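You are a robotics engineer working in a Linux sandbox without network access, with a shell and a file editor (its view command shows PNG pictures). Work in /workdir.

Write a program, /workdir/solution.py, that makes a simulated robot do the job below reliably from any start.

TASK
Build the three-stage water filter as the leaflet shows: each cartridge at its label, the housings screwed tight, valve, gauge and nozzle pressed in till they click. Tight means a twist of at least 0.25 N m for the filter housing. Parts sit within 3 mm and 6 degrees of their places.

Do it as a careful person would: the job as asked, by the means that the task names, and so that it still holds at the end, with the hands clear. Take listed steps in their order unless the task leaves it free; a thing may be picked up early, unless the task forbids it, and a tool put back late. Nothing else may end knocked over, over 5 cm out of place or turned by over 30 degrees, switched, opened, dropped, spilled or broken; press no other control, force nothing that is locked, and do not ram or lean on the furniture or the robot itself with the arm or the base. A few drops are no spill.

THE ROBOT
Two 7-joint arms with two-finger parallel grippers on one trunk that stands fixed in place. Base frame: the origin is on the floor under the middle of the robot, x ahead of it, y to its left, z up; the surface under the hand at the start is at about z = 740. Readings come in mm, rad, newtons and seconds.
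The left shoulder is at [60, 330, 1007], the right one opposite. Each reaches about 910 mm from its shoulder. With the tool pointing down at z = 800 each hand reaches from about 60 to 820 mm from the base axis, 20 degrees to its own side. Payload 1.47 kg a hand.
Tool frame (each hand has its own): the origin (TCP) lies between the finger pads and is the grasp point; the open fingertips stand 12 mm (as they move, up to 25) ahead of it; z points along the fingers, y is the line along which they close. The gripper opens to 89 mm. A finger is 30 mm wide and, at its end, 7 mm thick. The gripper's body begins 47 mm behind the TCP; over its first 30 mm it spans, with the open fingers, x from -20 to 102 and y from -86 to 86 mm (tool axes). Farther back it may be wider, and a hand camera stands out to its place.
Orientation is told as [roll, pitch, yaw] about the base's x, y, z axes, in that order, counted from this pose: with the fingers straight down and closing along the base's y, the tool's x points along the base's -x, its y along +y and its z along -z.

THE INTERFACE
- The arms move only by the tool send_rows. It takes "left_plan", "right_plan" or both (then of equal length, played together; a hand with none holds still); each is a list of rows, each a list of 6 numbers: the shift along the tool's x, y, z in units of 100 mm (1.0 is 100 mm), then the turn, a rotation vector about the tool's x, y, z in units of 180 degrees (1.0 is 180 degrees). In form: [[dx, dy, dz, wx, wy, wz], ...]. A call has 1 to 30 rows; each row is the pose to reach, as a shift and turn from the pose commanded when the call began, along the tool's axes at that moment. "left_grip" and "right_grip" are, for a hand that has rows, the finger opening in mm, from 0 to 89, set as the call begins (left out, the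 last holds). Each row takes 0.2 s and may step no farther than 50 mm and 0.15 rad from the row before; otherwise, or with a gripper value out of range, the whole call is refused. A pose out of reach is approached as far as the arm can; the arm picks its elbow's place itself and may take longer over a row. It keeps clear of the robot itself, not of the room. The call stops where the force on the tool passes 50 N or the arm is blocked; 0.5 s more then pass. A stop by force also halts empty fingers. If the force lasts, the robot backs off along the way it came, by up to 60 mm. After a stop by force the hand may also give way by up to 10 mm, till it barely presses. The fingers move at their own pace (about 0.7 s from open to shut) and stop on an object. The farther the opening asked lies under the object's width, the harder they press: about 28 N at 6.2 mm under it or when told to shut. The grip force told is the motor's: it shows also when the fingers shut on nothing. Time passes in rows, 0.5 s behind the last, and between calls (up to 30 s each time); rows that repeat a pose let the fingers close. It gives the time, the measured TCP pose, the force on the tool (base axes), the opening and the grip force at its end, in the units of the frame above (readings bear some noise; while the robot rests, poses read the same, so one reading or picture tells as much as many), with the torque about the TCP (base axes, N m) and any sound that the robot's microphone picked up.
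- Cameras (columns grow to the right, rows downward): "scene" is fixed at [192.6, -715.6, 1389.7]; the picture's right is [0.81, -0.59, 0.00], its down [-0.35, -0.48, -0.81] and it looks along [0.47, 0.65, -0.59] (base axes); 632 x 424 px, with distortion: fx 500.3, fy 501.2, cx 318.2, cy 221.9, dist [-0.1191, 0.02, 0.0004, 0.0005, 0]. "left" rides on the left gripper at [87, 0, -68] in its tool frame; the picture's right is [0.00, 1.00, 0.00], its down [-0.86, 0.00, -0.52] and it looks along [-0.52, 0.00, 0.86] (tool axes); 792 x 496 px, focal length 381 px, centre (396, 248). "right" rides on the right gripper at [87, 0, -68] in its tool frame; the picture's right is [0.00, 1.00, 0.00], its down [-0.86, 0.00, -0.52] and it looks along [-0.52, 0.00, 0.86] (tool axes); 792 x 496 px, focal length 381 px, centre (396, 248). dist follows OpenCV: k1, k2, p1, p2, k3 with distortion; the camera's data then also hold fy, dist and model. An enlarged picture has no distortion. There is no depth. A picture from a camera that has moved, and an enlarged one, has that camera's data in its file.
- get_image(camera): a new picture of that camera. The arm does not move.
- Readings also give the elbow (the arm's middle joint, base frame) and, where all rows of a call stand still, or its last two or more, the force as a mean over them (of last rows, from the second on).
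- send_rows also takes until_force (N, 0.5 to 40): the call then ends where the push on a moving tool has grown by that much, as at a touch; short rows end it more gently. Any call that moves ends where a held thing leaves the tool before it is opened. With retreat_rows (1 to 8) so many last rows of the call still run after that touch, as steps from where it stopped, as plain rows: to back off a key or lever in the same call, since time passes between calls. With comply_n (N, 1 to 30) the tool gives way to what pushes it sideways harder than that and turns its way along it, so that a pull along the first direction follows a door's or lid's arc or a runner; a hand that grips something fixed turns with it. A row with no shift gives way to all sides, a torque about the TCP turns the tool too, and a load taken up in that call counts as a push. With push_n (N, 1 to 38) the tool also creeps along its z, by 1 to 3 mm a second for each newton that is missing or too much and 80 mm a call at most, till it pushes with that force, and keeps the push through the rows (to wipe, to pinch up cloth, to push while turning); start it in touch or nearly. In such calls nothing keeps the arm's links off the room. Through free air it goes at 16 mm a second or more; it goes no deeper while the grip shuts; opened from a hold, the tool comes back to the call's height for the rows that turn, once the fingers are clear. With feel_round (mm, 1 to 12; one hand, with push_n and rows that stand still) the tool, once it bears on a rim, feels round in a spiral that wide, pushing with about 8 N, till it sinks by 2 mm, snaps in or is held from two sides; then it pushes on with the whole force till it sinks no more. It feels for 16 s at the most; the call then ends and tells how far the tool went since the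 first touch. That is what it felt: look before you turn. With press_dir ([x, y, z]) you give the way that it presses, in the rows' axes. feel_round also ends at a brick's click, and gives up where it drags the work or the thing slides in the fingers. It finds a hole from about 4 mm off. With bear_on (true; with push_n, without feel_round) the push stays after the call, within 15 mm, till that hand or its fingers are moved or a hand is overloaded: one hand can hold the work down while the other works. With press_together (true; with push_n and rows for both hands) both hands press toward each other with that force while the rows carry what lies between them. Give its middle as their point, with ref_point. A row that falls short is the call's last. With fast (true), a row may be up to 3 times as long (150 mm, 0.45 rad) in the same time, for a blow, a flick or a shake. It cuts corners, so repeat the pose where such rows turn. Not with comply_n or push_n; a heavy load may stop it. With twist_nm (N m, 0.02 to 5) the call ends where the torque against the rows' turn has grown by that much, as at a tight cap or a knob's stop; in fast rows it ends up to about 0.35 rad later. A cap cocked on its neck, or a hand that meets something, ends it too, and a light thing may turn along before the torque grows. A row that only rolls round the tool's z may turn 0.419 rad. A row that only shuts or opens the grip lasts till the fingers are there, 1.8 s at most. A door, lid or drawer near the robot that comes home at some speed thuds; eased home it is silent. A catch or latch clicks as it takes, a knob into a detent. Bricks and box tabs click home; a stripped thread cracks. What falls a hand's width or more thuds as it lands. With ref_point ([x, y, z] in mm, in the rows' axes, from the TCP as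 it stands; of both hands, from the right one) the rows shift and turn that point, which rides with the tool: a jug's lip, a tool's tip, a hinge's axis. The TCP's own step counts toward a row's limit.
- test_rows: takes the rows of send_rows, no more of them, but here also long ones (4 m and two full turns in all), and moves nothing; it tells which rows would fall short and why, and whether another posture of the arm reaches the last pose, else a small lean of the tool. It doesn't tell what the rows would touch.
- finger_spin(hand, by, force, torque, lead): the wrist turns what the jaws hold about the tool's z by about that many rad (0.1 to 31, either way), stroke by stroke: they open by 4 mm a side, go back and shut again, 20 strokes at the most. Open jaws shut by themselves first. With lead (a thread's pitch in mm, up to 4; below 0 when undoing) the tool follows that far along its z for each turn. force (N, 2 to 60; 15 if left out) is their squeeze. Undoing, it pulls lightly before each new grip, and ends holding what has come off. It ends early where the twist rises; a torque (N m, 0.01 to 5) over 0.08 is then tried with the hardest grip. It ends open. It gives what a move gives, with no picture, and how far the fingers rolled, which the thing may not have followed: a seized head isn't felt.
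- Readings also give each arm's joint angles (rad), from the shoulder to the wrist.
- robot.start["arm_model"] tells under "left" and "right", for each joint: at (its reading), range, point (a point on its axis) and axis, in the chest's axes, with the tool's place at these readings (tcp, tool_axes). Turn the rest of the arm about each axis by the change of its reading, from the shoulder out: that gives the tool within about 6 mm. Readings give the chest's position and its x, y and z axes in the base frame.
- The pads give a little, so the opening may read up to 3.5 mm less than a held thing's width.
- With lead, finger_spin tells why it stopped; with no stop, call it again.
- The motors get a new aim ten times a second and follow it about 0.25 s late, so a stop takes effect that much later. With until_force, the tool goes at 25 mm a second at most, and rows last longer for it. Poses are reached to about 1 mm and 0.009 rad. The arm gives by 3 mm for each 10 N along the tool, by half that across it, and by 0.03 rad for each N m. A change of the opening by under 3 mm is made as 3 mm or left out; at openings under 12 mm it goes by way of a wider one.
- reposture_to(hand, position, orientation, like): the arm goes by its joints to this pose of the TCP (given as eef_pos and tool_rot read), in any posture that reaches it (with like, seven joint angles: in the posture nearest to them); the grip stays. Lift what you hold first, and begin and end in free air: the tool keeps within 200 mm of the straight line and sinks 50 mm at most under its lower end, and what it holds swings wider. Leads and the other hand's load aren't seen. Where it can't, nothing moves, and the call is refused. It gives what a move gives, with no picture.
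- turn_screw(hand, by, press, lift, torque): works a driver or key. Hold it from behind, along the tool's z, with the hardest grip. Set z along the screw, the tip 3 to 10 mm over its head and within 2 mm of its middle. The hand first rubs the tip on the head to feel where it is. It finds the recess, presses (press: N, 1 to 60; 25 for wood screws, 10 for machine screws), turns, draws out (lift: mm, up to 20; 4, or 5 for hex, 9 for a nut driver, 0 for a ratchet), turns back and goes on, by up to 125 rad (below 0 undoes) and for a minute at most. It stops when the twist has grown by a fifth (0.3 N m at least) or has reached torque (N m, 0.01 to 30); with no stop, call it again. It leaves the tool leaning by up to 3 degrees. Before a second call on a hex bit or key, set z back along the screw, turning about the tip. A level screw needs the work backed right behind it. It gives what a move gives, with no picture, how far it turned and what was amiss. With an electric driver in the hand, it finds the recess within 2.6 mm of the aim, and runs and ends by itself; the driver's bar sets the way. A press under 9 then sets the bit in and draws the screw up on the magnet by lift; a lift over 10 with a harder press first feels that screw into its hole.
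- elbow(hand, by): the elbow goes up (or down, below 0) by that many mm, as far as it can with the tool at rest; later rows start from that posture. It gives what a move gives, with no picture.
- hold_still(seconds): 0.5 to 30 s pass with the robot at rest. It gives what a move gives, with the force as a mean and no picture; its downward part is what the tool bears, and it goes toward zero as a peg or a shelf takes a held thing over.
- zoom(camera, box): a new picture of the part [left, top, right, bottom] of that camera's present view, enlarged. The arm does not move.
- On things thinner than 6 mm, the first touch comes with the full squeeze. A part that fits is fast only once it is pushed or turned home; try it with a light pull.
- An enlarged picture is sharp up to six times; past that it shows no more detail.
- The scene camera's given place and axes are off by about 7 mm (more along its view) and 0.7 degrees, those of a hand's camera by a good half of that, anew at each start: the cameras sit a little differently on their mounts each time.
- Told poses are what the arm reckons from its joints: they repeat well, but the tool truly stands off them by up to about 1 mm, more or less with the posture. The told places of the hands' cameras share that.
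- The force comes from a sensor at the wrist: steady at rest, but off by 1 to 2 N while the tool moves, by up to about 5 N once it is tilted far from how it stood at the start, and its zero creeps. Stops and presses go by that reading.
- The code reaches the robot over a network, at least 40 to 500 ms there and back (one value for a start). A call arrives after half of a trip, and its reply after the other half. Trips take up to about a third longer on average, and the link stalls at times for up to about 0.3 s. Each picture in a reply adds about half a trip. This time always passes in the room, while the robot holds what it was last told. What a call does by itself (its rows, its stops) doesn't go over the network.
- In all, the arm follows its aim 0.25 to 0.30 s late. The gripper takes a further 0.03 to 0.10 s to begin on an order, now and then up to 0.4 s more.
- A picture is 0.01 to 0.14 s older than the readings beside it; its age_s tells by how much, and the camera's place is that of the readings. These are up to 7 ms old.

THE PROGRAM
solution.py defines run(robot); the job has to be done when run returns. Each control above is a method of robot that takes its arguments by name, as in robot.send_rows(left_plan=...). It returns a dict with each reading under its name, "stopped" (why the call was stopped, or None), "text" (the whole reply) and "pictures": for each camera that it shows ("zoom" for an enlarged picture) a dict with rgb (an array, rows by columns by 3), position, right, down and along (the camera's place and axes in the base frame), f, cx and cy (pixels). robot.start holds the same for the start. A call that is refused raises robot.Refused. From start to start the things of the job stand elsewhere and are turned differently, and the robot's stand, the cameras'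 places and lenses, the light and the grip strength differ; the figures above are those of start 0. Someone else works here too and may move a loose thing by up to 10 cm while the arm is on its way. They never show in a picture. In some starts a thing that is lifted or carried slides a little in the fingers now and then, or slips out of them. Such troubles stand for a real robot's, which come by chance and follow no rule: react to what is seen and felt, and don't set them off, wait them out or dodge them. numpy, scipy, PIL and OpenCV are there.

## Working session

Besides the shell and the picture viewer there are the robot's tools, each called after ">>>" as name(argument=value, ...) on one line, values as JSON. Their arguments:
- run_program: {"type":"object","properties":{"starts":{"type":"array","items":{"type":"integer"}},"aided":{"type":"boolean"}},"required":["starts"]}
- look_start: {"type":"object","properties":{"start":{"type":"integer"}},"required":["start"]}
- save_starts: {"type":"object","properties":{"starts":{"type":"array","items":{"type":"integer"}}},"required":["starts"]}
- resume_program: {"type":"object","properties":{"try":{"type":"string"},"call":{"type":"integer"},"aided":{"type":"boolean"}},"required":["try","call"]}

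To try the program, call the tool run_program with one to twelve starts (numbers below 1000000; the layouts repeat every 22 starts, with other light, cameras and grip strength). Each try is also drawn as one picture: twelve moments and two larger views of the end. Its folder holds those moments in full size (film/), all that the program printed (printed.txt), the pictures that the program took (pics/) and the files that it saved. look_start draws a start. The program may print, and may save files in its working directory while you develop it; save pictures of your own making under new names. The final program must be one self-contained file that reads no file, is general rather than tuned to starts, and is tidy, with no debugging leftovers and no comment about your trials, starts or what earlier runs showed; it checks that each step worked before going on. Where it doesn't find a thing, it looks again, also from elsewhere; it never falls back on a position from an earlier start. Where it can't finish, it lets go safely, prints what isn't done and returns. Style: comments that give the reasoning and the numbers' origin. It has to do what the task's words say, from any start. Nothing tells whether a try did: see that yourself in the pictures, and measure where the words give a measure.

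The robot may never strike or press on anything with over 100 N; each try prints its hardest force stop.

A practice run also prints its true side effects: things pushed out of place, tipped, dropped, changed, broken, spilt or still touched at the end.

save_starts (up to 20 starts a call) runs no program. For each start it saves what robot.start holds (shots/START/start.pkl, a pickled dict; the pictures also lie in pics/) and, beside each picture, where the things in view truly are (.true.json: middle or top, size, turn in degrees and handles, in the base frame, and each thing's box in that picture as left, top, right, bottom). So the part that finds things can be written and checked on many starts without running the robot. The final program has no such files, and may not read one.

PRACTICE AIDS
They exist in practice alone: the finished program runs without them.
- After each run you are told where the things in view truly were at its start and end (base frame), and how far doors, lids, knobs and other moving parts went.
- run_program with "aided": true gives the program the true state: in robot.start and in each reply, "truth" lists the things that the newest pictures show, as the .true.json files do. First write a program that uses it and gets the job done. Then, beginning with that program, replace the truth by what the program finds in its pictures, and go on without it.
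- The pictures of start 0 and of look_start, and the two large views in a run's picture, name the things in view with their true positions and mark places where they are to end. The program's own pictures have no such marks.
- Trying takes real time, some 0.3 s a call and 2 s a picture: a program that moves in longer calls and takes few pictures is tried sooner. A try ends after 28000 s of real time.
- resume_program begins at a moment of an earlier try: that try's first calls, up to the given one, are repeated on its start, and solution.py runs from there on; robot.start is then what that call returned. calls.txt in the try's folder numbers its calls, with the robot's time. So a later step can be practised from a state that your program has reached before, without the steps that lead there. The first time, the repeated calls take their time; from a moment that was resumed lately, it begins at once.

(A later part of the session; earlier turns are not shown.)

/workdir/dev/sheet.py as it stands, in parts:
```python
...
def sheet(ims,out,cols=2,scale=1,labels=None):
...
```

View /workdir/v/a.png

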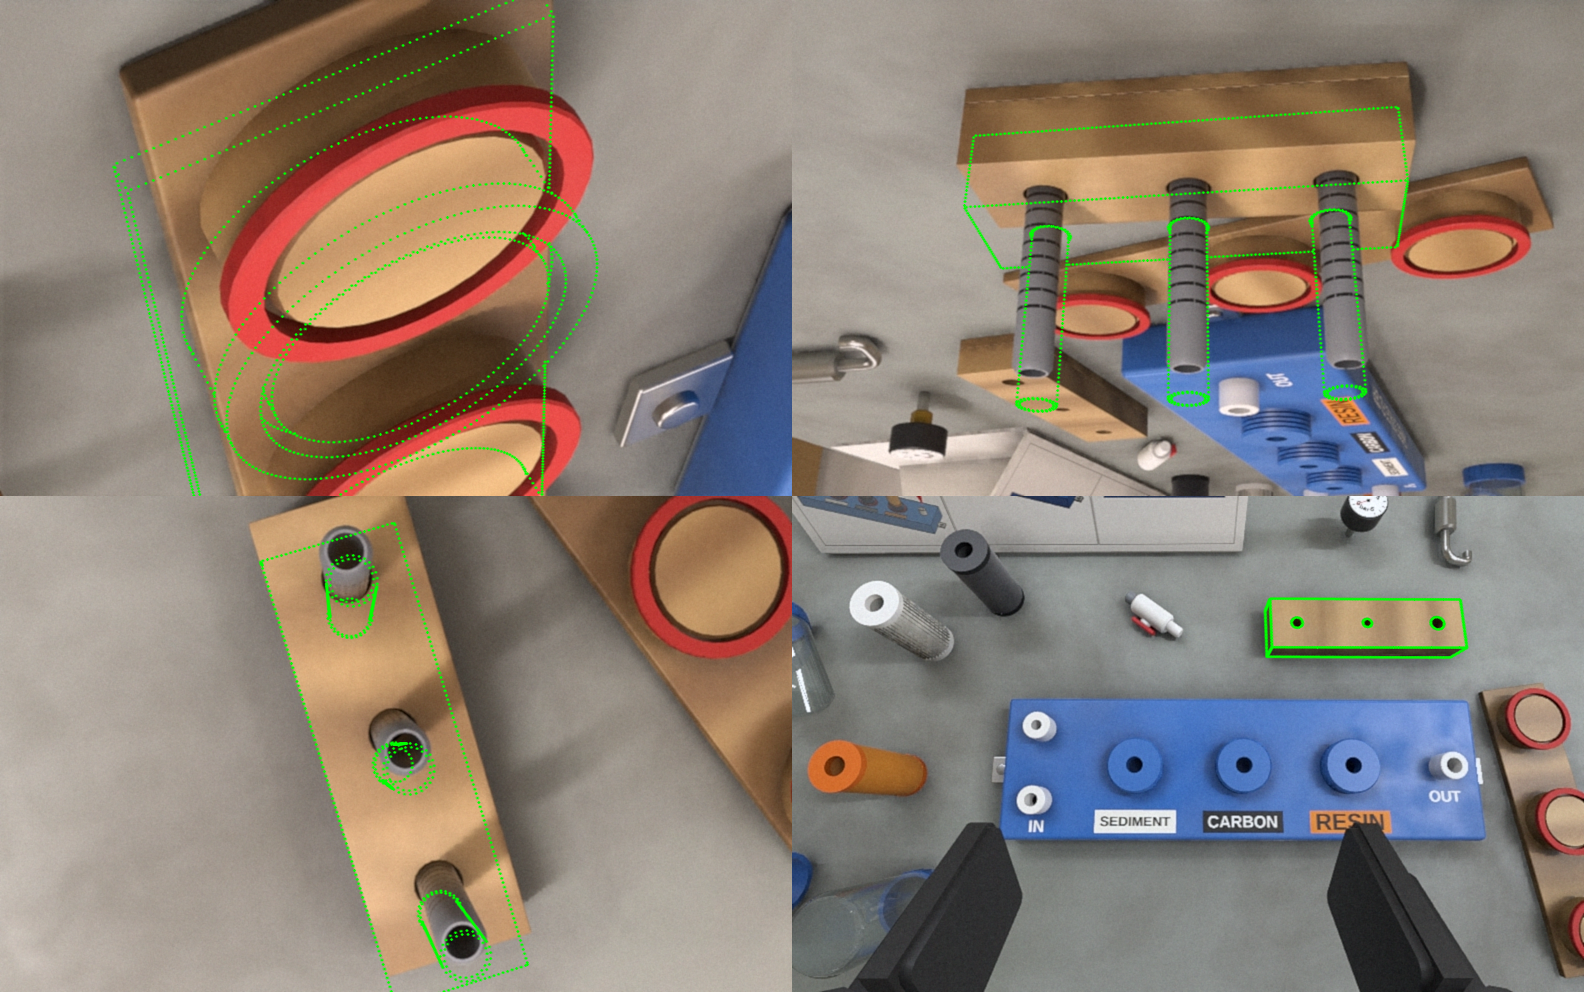

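```bash
cd /workdir && ls -la . src dev && cat src/p1_geom.py
```

```text
.:
total 56
drwxr-xr-x  9 agent agent  4096 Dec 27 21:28 .
drwxr-xr-x 22 root  root   4096 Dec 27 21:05 ..
drwxr-xr-x  2 agent agent  4096 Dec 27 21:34 dev
drwxr-xr-x  2 agent agent  4096 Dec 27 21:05 pics
drwxr-xr-x  9 agent agent  4096 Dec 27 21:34 runs
drwxr-xr-x 24 agent agent  4096 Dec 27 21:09 shots
-rw-r--r--  1 agent agent 18217 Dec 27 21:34 solution.py
drwxr-xr-x  2 agent agent  4096 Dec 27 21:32 src
drwxr-xr-x  3 agent agent  4096 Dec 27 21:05 start0
drwxr-xr-x  2 agent agent  4096 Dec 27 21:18 v

dev:
total 56
drwxr-xr-x 2 agent agent 4096 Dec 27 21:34 .
drwxr-xr-x 9 agent agent 4096 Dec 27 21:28 ..
-rw-r--r-- 1 agent agent 4723 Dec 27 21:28 ba.py
-rw-r--r-- 1 agent agent 3061 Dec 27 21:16 e1.py
-rw-r--r-- 1 agent agent 2688 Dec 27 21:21 e2.py
-rw-r--r-- 1 agent agent 2846 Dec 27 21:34 e3.py
-rw-r--r-- 1 agent agent 1646 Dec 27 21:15 kin0.py
-rw-r--r-- 1 agent agent 1178 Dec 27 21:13 lib0.py
-rw-r--r-- 1 agent agent  907 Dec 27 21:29 p0.pkl
-rw-r--r-- 1 agent agent 1027 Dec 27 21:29 p1.pkl
-rw-r--r-- 1 agent agent  554 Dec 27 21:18 sheet.py
-rw-r--r-- 1 agent agent  413 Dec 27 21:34 show.py
-rw-r--r-- 1 agent agent 2689 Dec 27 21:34 xlib.py

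src:
total 28
drwxr-xr-x 2 agent agent 4096 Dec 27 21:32 .
drwxr-xr-x 9 agent agent 4096 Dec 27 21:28 ..
-rw-r--r-- 1 agent agent 8321 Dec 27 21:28 p1_geom.py
-rw-r--r-- 1 agent agent 4361 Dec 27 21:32 p3_kin.py
import itertools
import math

import cv2
import numpy as np
from scipy.spatial.transform import Rotation

# ---------------------------------------------------------------------------
# Poses. A pose is a 4 x 4 matrix; lengths are in mm, angles in rad.
# ---------------------------------------------------------------------------

UP = np.array([0.0, 0.0, 1.0])
rad = math.radians


def pose(rotation=None, position=(0, 0, 0)):
    result = np.eye(4)
    if rotation is not None:
        result[:3, :3] = rotation
    result[:3, 3] = position
    return result


def shift(x=0.0, y=0.0, z=0.0):
    return pose(None, (x, y, z))


def turn(x=0.0, y=0.0, z=0.0):
    """The pose that turns by the rotation vector (x, y, z)."""
    return pose(Rotation.from_rotvec((x, y, z)).as_matrix())


def inverse(p):
    return pose(p[:3, :3].T, -p[:3, :3].T @ p[:3, 3])


def apply(p, points):
    return np.asarray(points) @ p[:3, :3].T + p[:3, 3]


def unit(v):
    return v / np.maximum(np.linalg.norm(v, axis=-1, keepdims=True), 1e-9)


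def rotation_vector(p):
    return Rotation.from_matrix(p[:3, :3]).as_rotvec()


def wrap(angle):
    return (angle + math.pi) % (2 * math.pi) - math.pi


def yaw_of(p):
    return math.atan2(p[1, 0], p[0, 0])


def tilt_of(p):
    """How far the z axis of a pose leans from the vertical."""
    return math.acos(np.clip(p[2, 2], -1, 1))


def along(origin, z_axis):
    """Some pose whose z axis is the given one."""
    z = unit(np.asarray(z_axis, float))
    x = unit(np.cross((0, 1, 0) if abs(z[1]) < 0.9 else (1, 0, 0), z))
    return pose(np.column_stack([x, np.cross(z, x), z]), origin)


# ---------------------------------------------------------------------------
# Solids. Each can tell its edges as seen from a point, which lines of sight it
# blocks, and how far points are from it. The same models thus serve for finding
# things in pictures and for keeping the arms off them.
# ---------------------------------------------------------------------------

SKIN = 0.2  # solids shrink by this for sight tests, or they would hide their own edges


def slab(start, direction, low, high):
    """The stretch of start + t * direction that lies between low and high."""
    direction = np.where(np.abs(direction) < 1e-9, 1e-9, direction)
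    a, b = (low - start) / direction, (high - start) / direction
    return np.minimum(a, b), np.maximum(a, b)


def line_points(a, b, step):
    count = max(1, int(np.linalg.norm(b - a) / step))
    share = (np.arange(count)[:, None] + 0.5) / count
    return a + share * (b - a), np.tile(unit(b - a), (count, 1))


class Rod:
    """A cylinder or cone from a to b, maybe with a bore."""

    def __init__(self, a, b, radius, end_radius=None, bore=0.0, colour=None, clear=False):
        a, b = (np.array((0, 0, e) if np.isscalar(e) else e, float) for e in (a, b))
        self.frame = along(a, b - a)
        self.back = inverse(self.frame)
        self.length = np.linalg.norm(b - a)
        self.radii = (radius, radius if end_radius is None else end_radius)
        self.bore, self.colour, self.clear = bore, colour, clear
        self.middle = (a + b) / 2

    def edges(self, eye, step):
        eye = apply(self.back, eye)
        pieces = []
        for z, outer in zip((0, self.length), self.radii):
            for r in (outer, self.bore) if self.bore else (outer,):
                angles = np.linspace(0, 2 * math.pi, max(8, int(2 * math.pi * r / step)), False)
                c, s = np.cos(angles), np.sin(angles)
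                pieces.append((np.column_stack([r * c, r * s, z + 0 * c]),
                               np.column_stack([-s, c, 0 * c])))
        # The two flanks lie where the lines of sight just touch the mantle.
        r0, r1 = self.radii
        touch = (r0 + (r1 - r0) * eye[2] / self.length) / max(math.hypot(*eye[:2]), 1e-6)
        if abs(touch) < 1:
            for side in (-1, 1):
                angle = math.atan2(eye[1], eye[0]) + side * math.acos(touch)
                out = np.array([math.cos(angle), math.sin(angle), 0])
                pieces.append(line_points(r0 * out, r1 * out + self.length * UP, step))
        points, tangents = (np.vstack(p) for p in zip(*pieces))
        return apply(self.frame, points), tangents @ self.frame[:3, :3].T

    def skin(self, step):
        """Points spread over the mantle and both ends."""
        outer = max(self.radii)
        rings = [(np.interp(z, (0, self.length), self.radii), z) for z in spread(0, self.length, step)]
        rings += [(r, z) for r in spread(self.bore, outer, step) for z in (0, self.length)]
        return apply(self.frame, [(r * math.cos(a), r * math.sin(a), z) for r, z in rings
                                  for a in spread(0, 2 * math.pi, step / r)])

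    def hides(self, points, eye):
        start = apply(self.back, points)
        ray = apply(self.back, eye) - start
        a = np.maximum((ray[:, :2] ** 2).sum(1), 1e-9)
        nearest = -(start[:, :2] * ray[:, :2]).sum(1) / a
        miss = (start[:, :2] ** 2).sum(1) - a * nearest ** 2

        def within(radius):
            half = np.sqrt(np.maximum(radius ** 2 - miss, 0) / a)
            return nearest - half, nearest + half

        enter, leave = slab(start[:, 2], ray[:, 2], SKIN, self.length - SKIN)
        first, last = within(min(self.radii) - SKIN)
        enter, leave = np.maximum(np.maximum(enter, first), 0), np.minimum(np.minimum(leave, last), 1)
        hidden = enter < leave
        if self.bore:
            first, last = within(self.bore + SKIN)
            hidden &= (enter < first) | (leave > last)
        return hidden

    def distance(self, points):
        local = apply(self.back, points)
        radial = np.hypot(local[..., 0], local[..., 1]) - max(self.radii)
        axial = np.abs(local[..., 2] - self.length / 2) - self.length / 2
        return (np.hypot(np.maximum(radial, 0), np.maximum(axial, 0))
                + np.minimum(np.maximum(radial, axial), 0))


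class Block:
    """A box between two corners, given in the axes of `frame`."""

    def __init__(self, low, high, colour=None, frame=np.eye(4)):
        low, high = np.array(low, float), np.array(high, float)
        self.frame = frame @ shift(*(low + high) / 2)
        self.back = inverse(self.frame)
        self.half = np.abs(high - low) / 2
        self.colour, self.clear = colour, False
        self.middle = self.frame[:3, 3]

    def edges(self, eye, step):
        pieces = []
        for axis, sign_a, sign_b in itertools.product(range(3), (-1, 1), (-1, 1)):
            if self.half[axis] > 1:
                pieces.append(line_points(*(np.roll((end, sign_a, sign_b), axis) * self.half
                                            for end in (-1, 1)), step))
        points, tangents = (np.vstack(p) for p in zip(*pieces))
        return apply(self.frame, points), tangents @ self.frame[:3, :3].T

    def skin(self, step):
        points = []
        for axis in range(3):
            lines = [(-h, h) if i == axis else spread(-h, h, step) for i, h in enumerate(self.half)]
            points += itertools.product(*lines)
        return apply(self.frame, points)

    def hides(self, points, eye):
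        start = apply(self.back, points)
        enter, leave = slab(start, apply(self.back, eye) - start, SKIN - self.half, self.half - SKIN)
        return (np.maximum(enter.max(1), 0) < np.minimum(leave.min(1), 1)) & (self.half.min() > SKIN)

    def distance(self, points):
        excess = np.abs(apply(self.back, points)) - self.half
        return np.linalg.norm(np.maximum(excess, 0), axis=-1) + np.minimum(excess.max(-1), 0)


def spread(low, high, step):
    """The middles of equal cells, about `step` wide, between low and high."""
    count = max(1, round((high - low) / step))
    return low + (np.arange(count) + 0.5) * (high - low) / count


def hidden_by(solids, points, eye):
    hidden = np.zeros(len(points), bool)
    for solid in solids:
        if not solid.clear:
            hidden |= solid.hides(points, eye)
    return hidden


def visible_edges(solids, eye, step):
    """Points on the edges that are seen from `eye`, and their directions."""
    points, tangents = (np.vstack(p) for p in zip(*(s.edges(eye, step) for s in solids)))
    seen = ~hidden_by(solids, points, eye)
    return points[seen], tangents[seen]
```

```bash
cd /workdir && cat src/p3_kin.py dev/xlib.py dev/show.py dev/sheet.py
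```

```text
# ---------------------------------------------------------------------------
# The arms: kinematics, and the commands of the robot in base-frame poses.
# ---------------------------------------------------------------------------

TOOL_DOWN = np.diag([-1.0, 1.0, -1.0])  # the tool's axes where roll, pitch and yaw read zero
JOINT_RESERVE = 0.1    # plans stay this far from the joints' ends, to leave room for corrections
MAX_STRETCH = 636.0    # shoulder to wrist; the links add up to 649, where the elbow is singular
WRIST_BEND = (0.2, 2.3)  # joint 6: singular at 0, and past 2.3 the hand folds onto the forearm


def axis_turns(axis, angles):
    """Rotation matrices about one axis, by Rodrigues' formula."""
    k = np.cross(np.eye(3), axis)
    return np.eye(3) + np.sin(angles)[:, None, None] * k + (1 - np.cos(angles))[:, None, None] * (k @ k)


class Chain:
    """The kinematics of one arm, for many postures at once."""

    def __init__(self, model, chest):
        self.zero, self.limits = np.array(model["at"]), np.array(model["range"])
        self.points = apply(chest, model["point"])
        self.axes = unit(np.array(model["axis"]) @ chest[:3, :3].T)
        self.tool = chest @ pose(Rotation.from_matrix(np.array(model["tool_axes"]).T).as_matrix(), model["tcp"])
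        self.shoulder = self.points[0]

    def forward(self, joints):
        """The tool's poses, and a point on and the direction of each joint's axis."""
        joints = np.atleast_2d(joints)
        frames = np.tile(np.eye(4), (len(joints), 1, 1))
        points, axes = [], []
        for i, (point, axis) in enumerate(zip(self.points, self.axes)):
            points.append(frames[:, :3, :3] @ point + frames[:, :3, 3])
            axes.append(frames[:, :3, :3] @ axis)
            frames[:, :3, :3] = frames[:, :3, :3] @ axis_turns(axis, joints[:, i] - self.zero[i])
            frames[:, :3, 3] = points[-1] - frames[:, :3, :3] @ point
        return frames @ self.tool, np.stack(points, 1), np.stack(axes, 1)

    def solve(self, targets):
        """Postures for tool poses, and which of them are fit for use.

        Joint 3 stays at zero, which keeps the elbow straight above the line from
        shoulder to wrist, as far from the table as it can be."""
        targets = np.reshape(targets, (-1, 4, 4))
        wrist = targets[:, :3, 3] - 250 * targets[:, :3, 2] - self.shoulder
        joints = np.tile([0, 0.3, 0, 1.5, 0, 1.2, 0], (len(targets), 1)).astype(float)
        joints[:, 0] = np.arctan2(wrist[:, 1], wrist[:, 0]) * self.axes[0, 2]
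        # The last joint only rolls the tool, so it is set at once and not searched for.
        tools, _, axes = self.forward(joints)
        joints[:, 6] = np.arctan2((np.cross(tools[:, :3, 0], targets[:, :3, 0]) * axes[:, 6]).sum(1),
                                  (tools[:, :3, 0] * targets[:, :3, 0]).sum(1))
        free, busy = [0, 1, 3, 4, 5, 6], np.arange(len(targets))
        for _ in range(40):
            tools, points, axes = self.forward(joints[busy])
            # 300 mm weigh as much as one radian; the search ends at 0.1 mm.
            error = np.hstack([(targets[busy, :3, 3] - tools[:, :3, 3]) / 300, Rotation.from_matrix(
                targets[busy, :3, :3] @ tools[:, :3, :3].transpose(0, 2, 1)).as_rotvec()])
            far = np.linalg.norm(error, axis=1) > 3e-4
            busy = busy[far]
            if not len(busy):
                break
            slope = np.concatenate([np.cross(axes, tools[:, None, :3, 3] - points) / 300, axes], 2)[far][:, free]
            step = np.linalg.solve(slope @ slope.transpose(0, 2, 1) + 1e-3 * np.eye(6),
                                   slope @ error[far, :, None])[..., 0]
            joints[np.ix_(busy, free)] += step / np.maximum(1, np.abs(step).max(1, keepdims=True) / 0.4)
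            joints[busy, 3] = np.maximum(joints[busy, 3], 0.5)
            joints[busy, 5] = np.maximum(joints[busy, 5], 0.05)
        joints[:, [4, 6]] = wrap(joints[:, [4, 6]])
        _, points, _ = self.forward(joints)
        good = ((joints > self.limits[:, 0] + JOINT_RESERVE) & (joints < self.limits[:, 1] - JOINT_RESERVE)).all(1)
        good &= np.linalg.norm(points[:, 5] - self.shoulder, axis=1) < MAX_STRETCH
        good &= (joints[:, 5] > WRIST_BEND[0]) & (joints[:, 5] < WRIST_BEND[1])
        good[busy] = False
        return joints, good

import pickle
class XArm:
    def __init__(s,bot,h):
        s.bot,s.h=bot,h; st=bot.r.start
        s.chain=Chain(bot.model[h],pose(None,st['chest position']))
    @property
    def pose(s): r=s.bot.last; return pose(Rotation.from_euler('xyz',r[s.h+'_tool_rot']).as_matrix()@TOOL_DOWN,r[s.h+'_eef_pos'])
    @property
    def q(s): return np.array(s.bot.last[s.h+'_joint angles'])
    def say(s,tag):
        r=s.bot.last; h=s.h
        print(tag,'t',r['time'],r[h+'_eef_pos'],'F',r[h+'_wrist_force'],'T',r[h+'_ft_torque'],'w',r[h+'_grip_width'],r[h+'_grip_force'],'|',(r['stopped'] or '')[:150],[l for l in r['text'].split('\n') if not l.startswith(('left_','right_','chest','time','left joints','right joints','stopped'))] or '')
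    def rows(s,T,grip=None,**kw):
        b=inverse(s.pose); a={s.h+'_plan':[[float(x) for x in np.r_[(b@t)[:3,3]/100,rotation_vector(b@t)/math.pi]] for t in T]}
        if grip is not None: a[s.h+'_grip']=float(grip)
        s.bot.last=s.bot.r.send_rows(**a,**kw); return s.bot.last
    def line(s,T,step=35,hold=0,**kw):
        P=s.pose; d=inverse(P)@T; w=rotation_vector(d); n=max(1,math.ceil(max(np.linalg.norm(d[:3,3])/step,np.linalg.norm(w)/0.12)))
        return s.rows([P@shift(*d[:3,3]*i/n)@turn(*w*i/n) for i in range(1,n+1)]+[T]*hold,**kw)
    def by(s,x=0,y=0,z=0,**kw): return s.line(shift(x,y,z)@s.pose,**kw)
    def grip(s,w): return s.rows([s.pose],grip=w)
    def rep(s,T):
        q,ok=s.chain.solve(T); assert ok[0],q
        s.bot.last=s.bot.r.reposture_to(hand=s.h,position=[float(x) for x in T[:3,3]],orientation=[float(x) for x in Rotation.from_matrix(T[:3,:3]@TOOL_DOWN).as_euler('xyz')],like=[float(x) for x in q[0]])
    def shot(s,name,z=None,c=(396,248)):
        R=s.bot.r
        r=R.zoom(camera=s.h,box=[int(c[0]-396/z),int(c[1]-248/z),int(c[0]+396/z),int(c[1]+248/z)]) if z else R.get_image(camera=s.h)
        pic=r['pictures']['zoom' if z else s.h]
        s.bot.log.append((name,s.h,pic,{k:v for k,v in s.bot.last.items() if k not in('pictures','truth','text')},r.get('truth')))
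        return r
class XBot:
    def __init__(s,r):
        s.r=r; s.last=r.start; s.log=[]; s.model=r.start.get('arm_model') or pickle.load(open('/workdir/shots/0/start.pkl','rb'))['arm_model']
        s.L=XArm(s,'left'); s.R=XArm(s,'right')
    def truth(s,name,r=None):
        print('  TRUTH',[(t['name'],t['centre'],t['yaw'],t['tilt']) for t in (r or s.last).get('truth',[]) if name in t['name']])
    def save(s): pickle.dump(s.log,open('log.pkl','wb'))
def down(x,y,z,yaw=180,tilt=0):
    """camera toward yaw-180; tilt>0 puts the camera on the upper side"""
    return shift(x,y,z)@turn(z=rad(yaw))@pose(TOOL_DOWN)@turn(y=rad(tilt))
import sys,glob; sys.path.insert(0,'/workdir/dev')
from sheet import *
d=sorted(glob.glob('/workdir/runs/*'))[-1]
print(d); print(open(d+'/printed.txt').read())
L=pickle.load(open(d+'/log.pkl','rb'))[int(sys.argv[2]) if len(sys.argv)>2 else 0:]
sheet([np.ascontiguousarray(l[2]['rgb'][...,::-1]) for l in L],'/workdir/v/a.png',cols=3,scale=float(sys.argv[1]) if len(sys.argv)>1 else .66,labels=[l[0] for l in L])
import cv2,numpy as np,pickle,sys
def sheet(ims,out,cols=2,scale=1,labels=None):
    ims=[cv2.resize(i,None,fx=scale,fy=scale,interpolation=cv2.INTER_AREA) if scale!=1 else i.copy() for i in ims]
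    H=max(i.shape[0] for i in ims);W=max(i.shape[1] for i in ims)
    rows=(len(ims)+cols-1)//cols
    S=np.zeros((rows*H,cols*W,3),np.uint8)
    for k,i in enumerate(ims):
        if labels: cv2.putText(i,str(labels[k]),(4,16),0,0.55,(0,255,255),1,cv2.LINE_AA)
        S[k//cols*H:k//cols*H+i.shape[0],k%cols*W:k%cols*W+i.shape[1]]=i
    cv2.imwrite(out,S)
```

```bash
cd /workdir && cat dev/ba.py dev/e3.py; cat shots/0/pics/000_scene.true.json | python3 -c "
import json,sys
d=json.load(sys.stdin)
print(type(d))
for t in (d if isinstance(d,list) else d.get('things',d)): print(t)
"; ls start0/pics runs/*
```

```text
import sys,pickle; sys.path.insert(0,'/workdir/dev'); sys.path.insert(0,'/workdir/src')
from p1_geom import *
from sheet import sheet
class V:
    def __init__(s,pic,hand='left'):
        s.hand=hand
        u,_,v=np.linalg.svd(np.column_stack([pic['right'],pic['down'],pic['along']]))
        s.told=pose(u@v,pic['position']); s.f=pic['f']; s.c=np.array([pic['cx'],pic['cy']]); s.rgb=pic['rgb']
        im=pic['rgb'].astype(np.float32); y=im.mean(2,keepdims=True)
        s.im=cv2.GaussianBlur(y+1.5*(im-y),(0,0),0.8)
def proj(v,T,P,fs=1.0):
    L=apply(inverse(T),P); return L[:,:2]/L[:,2:]*v.f*fs+v.c-0.5
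def measure(v,uv,n,reach):
    o=np.arange(-reach-1,reach+2,dtype=np.float32); t=np.c_[-n[:,1],n[:,0]]
    S=0
    for k in(-1.5,0,1.5):
        m=(uv[:,None]+o[None,:,None]*n[:,None]+k*t[:,None]).astype(np.float32)
        S=S+cv2.remap(v.im,m[...,0],m[...,1],cv2.INTER_LINEAR,borderMode=cv2.BORDER_REPLICATE)/3
    g=np.linalg.norm(S[:,2:]-S[:,:-2],axis=2)/2; o=o[1:-1]
    pk=np.zeros_like(g,bool); pk[:,1:-1]=(g[:,1:-1]>=g[:,2:])&(g[:,1:-1]>g[:,:-2])
    sc=np.where(pk,np.minimum(g,25)*np.exp(-0.5*(o/(0.6*reach))**2),0); i=np.clip(sc.argmax(1),1,len(o)-2); r=np.arange(len(g))
    a,b,c=g[r,i-1],g[r,i],g[r,i+1]
    d=o[i]+np.clip(0.5*(a-c)/np.minimum(a-2*b+c,-1e-6),-.5,.5)
    return d,np.where(sc.max(1)>0,b,0)
def twist(x): return shift(*x[:3])@turn(*(np.array(x[3:6])/100))
def ba(views,par,free,model,reaches=(12,8,5,3,3,2),step=3,occl=None,sig={},verbose=True):
    """model(par)-> list of (solids,pose); camera errors par['left0..5']"""
    par=dict(par); par0=dict(par)
    def cam(v,p): return v.told@twist([p.get(v.hand+str(i),0) for i in range(6)])
    for reach in reaches:
        rows=[];res=[];W=[];vid=[]
        for vi,v in enumerate(views):
            T=cam(v,par); things=model(par)
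            for ti,(sol,P) in enumerate(things):
              for si,so in enumerate(sol):
                eye=apply(inverse(P),T[:3,3]); pts,tan=so.edges(eye,step)
                W3=apply(P,pts); ok=apply(inverse(T),W3)[:,2]>20
                for s2,P2 in things: ok&=~hidden_by(s2,apply(inverse(P2),W3),apply(inverse(P2),T[:3,3]))
                uv=proj(v,T,W3,par.get(v.hand+'f',1)); h,w=v.rgb.shape[:2]
                ok&=(uv[:,0]>4)&(uv[:,0]<w-5)&(uv[:,1]>4)&(uv[:,1]<h-5)
                if v.f<400: ok&=~((uv[:,1]>320)&(abs(uv[:,0]-396)>130))
                if ok.sum()==0: continue
                uv=uv[ok]; t=unit(proj(v,T,W3[ok]+0.1*tan[ok]@P[:3,:3].T,par.get(v.hand+'f',1))-uv); n=np.c_[t[:,1],-t[:,0]]
                sc=max(1,v.f/381/1.5)
                d,g=measure(v,uv,n,int(reach*sc)+1)
                J=np.zeros((len(uv),len(free)))
                for j,k in enumerate(free):
                    p2=dict(par); e=1e-3 if k.endswith('f') and k[:-1] in('left','right') else 0.01; p2[k]=par.get(k,0)+e
                    if k.startswith(('left','right')):
                        if not k.startswith(v.hand): continue
                        J[:,j]=((proj(v,cam(v,p2),W3[ok],p2.get(v.hand+'f',1))-uv)*n).sum(1)/e; continue
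                    key=(k,reach,id(par))
                    if key not in CACHE: CACHE[key]=model(p2)
                    sol2,P2=CACHE[key][ti]; pts2,_=sol2[si].edges(apply(inverse(P2),T[:3,3]),step)
                    if len(pts2)!=len(pts): continue
                    J[:,j]=((proj(v,T,apply(P2,pts2[ok]),par.get(v.hand+'f',1))-uv)*n).sum(1)/e
                rows.append(J/sc);res.append(d/sc);W.append(np.clip((g-2.5)/6,0,1));vid.append(np.full(len(d),vi))
        CACHE.clear()
        J=np.vstack(rows);r=np.concatenate(res);W=np.concatenate(W);vid=np.concatenate(vid)
        x=np.zeros(len(free)); pr=np.array([1/sig.get(k,30)**2 for k in free]); dx=np.array([par.get(k,0)-par0.get(k,0) for k in free])
        for it in range(6):
            e=r-J@x; w=W/(1+(e/(reach*0.25))**2)
            x=np.linalg.solve(J.T@(J*w[:,None])+np.diag(pr),J.T@(w*r)-pr*dx)
        for k,xx in zip(free,x): par[k]=par.get(k,0)+xx
    e=r-J@x
    if verbose:
        print({k:round(float(par[k]),4 if k.endswith('f') else 2) for k in free}); print('med|e| per view',[round(float(np.median(abs(e[(vid==i)&(W>.5)]))),2) for i in range(len(views)) if ((vid==i)&(W>.5)).any()])
    return par
CACHE={}
def draw(v,par,things,step=1.5):
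    T=v.told@twist([par.get(v.hand+str(i),0) for i in range(6)]); im=np.ascontiguousarray(v.rgb[...,::-1]).copy()
    for sol,P in things:
        pts,_=visible_edges(sol,apply(inverse(P),T[:3,3]),step); W3=apply(P,pts); W3=W3[apply(inverse(T),W3)[:,2]>10]
        for u in proj(v,T,W3,par.get(v.hand+'f',1)):
            if abs(u).max()<3000: cv2.circle(im,(int(u[0]*16),int(u[1]*16)),12,(0,255,0),-1,cv2.LINE_AA,4)
    return im
def run(robot):
    b=XBot(robot); R=b.R; L=b.L
    try:
        L.rep(down(300,450,1100))
        R.rep(down(640,-30,860)); R.line(down(640,-30,830)); R.shot('m')
        for d in([0.3,0,0],[0.3,0,0],[0.3,0,0],[0.3,0,0],[0,0.5,0],[0,0.5,0],[0,-0.5,0],[-1,0,0],[0,0,-10],[0,0,10],[2,0,0],[-2,0,0]):
            R.by(*d); R.shot(f'm{d}')
        R.by(z=40)
        R.rep(down(596,-309,860,188))
        R.line(down(596,-309,776.5,188),step=15,grip=68)
        for w in(53,50,46):
            R.grip(w); R.say(f'grip{w}')
        R.shot('ring gripped',2,(396,330))
        R.by(z=60); R.say('lift'); b.truth('ring',R.shot('ring lifted',2,(396,330)))
        R.rep(down(640,-118,850)); R.line(down(640,-118,820)); R.say('hover'); R.shot('ring hover')
        R.line(down(640,-118,790),step=3,until_force=4); R.say('down')
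        R.shot('ring down',2,(396,330)); R.grip(68); R.say('open'); R.by(z=80); b.truth('ring',R.shot('ring placed',2))
        R.rep(down(588,-425,900,167)); R.grip(35); R.line(down(588,-425,840,167),step=15); R.grip(5); R.by(z=90,step=15)
        R.rep(down(640,-118,920)); R.line(down(640,-118,892))
        R.line(down(640,-118,855),step=3,until_force=5); R.say('tube down')
        R.grip(35); R.by(z=80)
        R.rep(down(300,-450,1100))
        # cartridge by the left hand, leaning outward
        L.rep(down(635,271,920,150,35)); L.grip(62); L.line(down(635,271,860,150,35)); L.line(down(635,271,803,150,35)@shift(z=-8),step=15); L.grip(30); L.say('cart grip')
        L.by(z=150); b.truth('resin',L.shot('cart lifted'))
        L.rep(down(640,-118,960,145,35)@shift(z=-8)); L.line(down(640,-118,930,145,35)@shift(z=-8)); b.truth('resin',L.shot('cart hover'))
        L.line(down(640,-118,840,145,35)@shift(z=-8),step=4,until_force=5); L.say('cart down'); b.truth('resin',L.shot('cart down'))
        L.grip(62); L.line(L.pose@shift(z=-60)); b.truth('resin',L.shot('cart placed'))
        L.by(z=60)
        # standing housing
        L.rep(down(526,243,940,150,35)); L.grip(76); L.line(down(526,243,880,150,35)); L.line(down(526,243,812,150,35)@shift(z=-5),step=15); L.grip(40); L.say('h grip')
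        L.by(z=170); b.truth('hous',L.shot('h lifted'))
        L.rep(down(640,-118,970,145,35)@shift(z=-5)); L.line(down(640,-118,940,145,35)@shift(z=-5)); b.truth('hous',L.shot('h hover'))
        L.line(down(640,-118,840,145,35)@shift(z=-5),step=4,until_force=5); L.say('h down'); b.truth('hous',L.shot('h down'))
        L.grip(76); L.line(L.pose@shift(z=-70)); b.truth('hous',L.shot('h placed'))
        L.by(z=60); L.rep(down(300,450,1100))
        R.rep(down(640,-118,930)); R.grip(70); R.line(down(640,-118,872),step=15); R.say('at')
        for i in range(3):
            b.last=robot.finger_spin(hand='right',by=4,force=20,torque=0.3,lead=3); R.say('spin'); b.truth('hous',R.shot('spun'))
    finally: b.save()
<class 'dict'>
{'name': 'seal ring', 'centre': [507.0, -322.0, 760.0], 'size': [56.0, 56.0, 4.0], 'yaw': -82.0, 'tilt': 0, 'foot_top_z': [758.0, 762.0], 'box': [318, 343, 354, 372]}
{'name': 'core tube', 'centre': [540.0, -414.0, 790.0], 'size': [13.0, 13.0, 88.0], 'yaw': -103.0, 'tilt': 0, 'foot_top_z': [746.0, 834.0], 'box': [387, 353, 401, 388]}
{'name': 'sediment cartridge', 'centre': [763.0, 261.0, 776.0], 'size': [38.0, 38.0, 72.0], 'yaw': -169.0, 'tilt': 0, 'foot_top_z': [740.0, 812.0], 'box': [270, 139, 286, 171]}
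{'name': 'seal ring', 'centre': [596.0, -309.0, 760.0], 'size': [56.0, 56.0, 4.0], 'yaw': -82.0, 'tilt': 0, 'foot_top_z': [758.0, 762.0], 'box': [357, 314, 391, 341]}
{'name': 'core tube', 'centre': [588.0, -425.0, 790.0], 'size': [13.0, 13.0, 88.0], 'yaw': -103.0, 'tilt': 0, 'foot_top_z': [746.0, 834.0], 'box': [417, 342, 431, 377]}
{'name': 'carbon cartridge', 'centre': [810.0, 196.0, 776.0], 'size': [38.0, 38.0, 72.0], 'yaw': -28.0, 'tilt': 0, 'foot_top_z': [740.0, 812.0], 'box': [300, 144, 315, 176]}
{'name': 'seal ring', 'centre': [685.0, -296.0, 760.0], 'size': [56.0, 56.0, 4.0], 'yaw': -82.0, 'tilt': 0, 'foot_top_z': [758.0, 762.0], 'box': [391, 289, 424, 312]}
{'name': 'core tube', 'centre': [637.0, -436.0, 790.0], 'size': [13.0, 13.0, 88.0], 'yaw': -103.0, 'tilt': 0, 'foot_top_z': [746.0, 834.0], 'box': [444, 331, 461, 366]}
{'name': 'resin cartridge', 'centre': [635.0, 271.0, 776.0], 'size': [38.0, 38.0, 72.0], 'yaw': -55.0, 'tilt': 0, 'foot_top_z': [740.0, 812.0], 'box': [223, 159, 239, 185]}
{'name': 'filter housing', 'centre': [549.0, 388.0, 767.0], 'size': [54.0, 54.0, 94.0], 'yaw': 31.0, 'tilt': 90, 'foot_top_z': [740.0, 794.0], 'box': [166, 146, 197, 181]}
{'name': 'filter housing', 'centre': [526.0, 243.0, 787.0], 'size': [54.0, 54.0, 94.0], 'yaw': -114.0, 'tilt': 0, 'foot_top_z': [740.0, 834.0], 'box': [180, 160, 209, 207]}
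{'name': 'filter housing', 'centre': [735.0, 376.0, 767.0], 'size': [54.0, 54.0, 94.0], 'yaw': 156.0, 'tilt': 90, 'foot_top_z': [740.0, 794.0], 'box': [240, 129, 265, 160]}
{'name': 'inlet valve', 'centre': [786.0, 50.0, 748.0], 'size': [19.0, 26.0, 64.0], 'yaw': 143.0, 'tilt': 90, 'foot_top_z': [736.0, 761.0], 'box': [329, 189, 341, 208]}
{'name': 'pressure gauge', 'centre': [884.0, -150.0, 762.0], 'size': [38.0, 38.0, 44.0], 'yaw': -117.0, 'tilt': 0, 'foot_top_z': [740.0, 784.0], 'box': [420, 208, 438, 230]}
{'name': 'outlet nozzle', 'centre': [886.0, -254.0, 747.0], 'size': [39.0, 19.0, 81.0], 'yaw': -96.0, 'tilt': 90, 'foot_top_z': [734.0, 761.0], 'box': [449, 239, 478, 264]}
{'name': 'seal holder', 'centre': [596.0, -309.0, 750.0], 'size': [60.0, 250.0, 21.0], 'yaw': -82.0, 'tilt': 0, 'foot_top_z': [740.0, 761.0], 'box': [306, 292, 432, 389]}
runs/003_start3:
pics

runs/004_start0:
calls.txt
film
film.png
pics
printed.txt
solution.py

runs/005_start0:
calls.txt
film
film.png
pics
printed.txt
solution.py

runs/006_start0:
calls.txt
film
film.png
log.pkl
pics
printed.txt
solution.py

runs/007_start0:
calls.txt
film
film.png
log.pkl
pics
printed.txt
solution.py

runs/008_start0:
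calls.txt
film
film.png
log.pkl
pics
printed.txt
solution.py

runs/009_start0:
calls.txt
film
film.png
log.pkl
pics
printed.txt
solution.py

start0/pics:
000_left.json
000_left.png
000_right.json
000_right.png
000_scene.json
000_scene.png
```

View /workdir/start0/pics/000_scene.png

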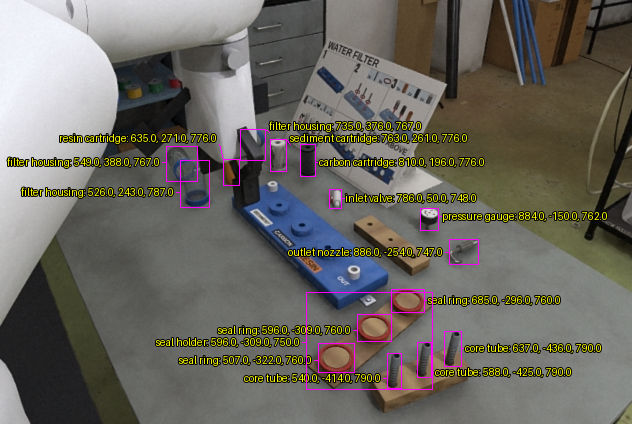

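```bash
cd /workdir && python3 -c "
import sys; sys.path.insert(0,'dev')
from sheet import *
L=pickle.load(open('runs/006_start0/log.pkl','rb'))
print(type(L[22]), len(L[22]))
def rgb(l):
    for x in l:
        if isinstance(x,dict) and 'rgb' in x: return np.ascontiguousarray(x['rgb'][...,::-1])
sheet([rgb(L[i]) for i in (22,23,20,24)],'v/a.png',cols=2,scale=1)
"
```

```text
<class 'tuple'> 6
```

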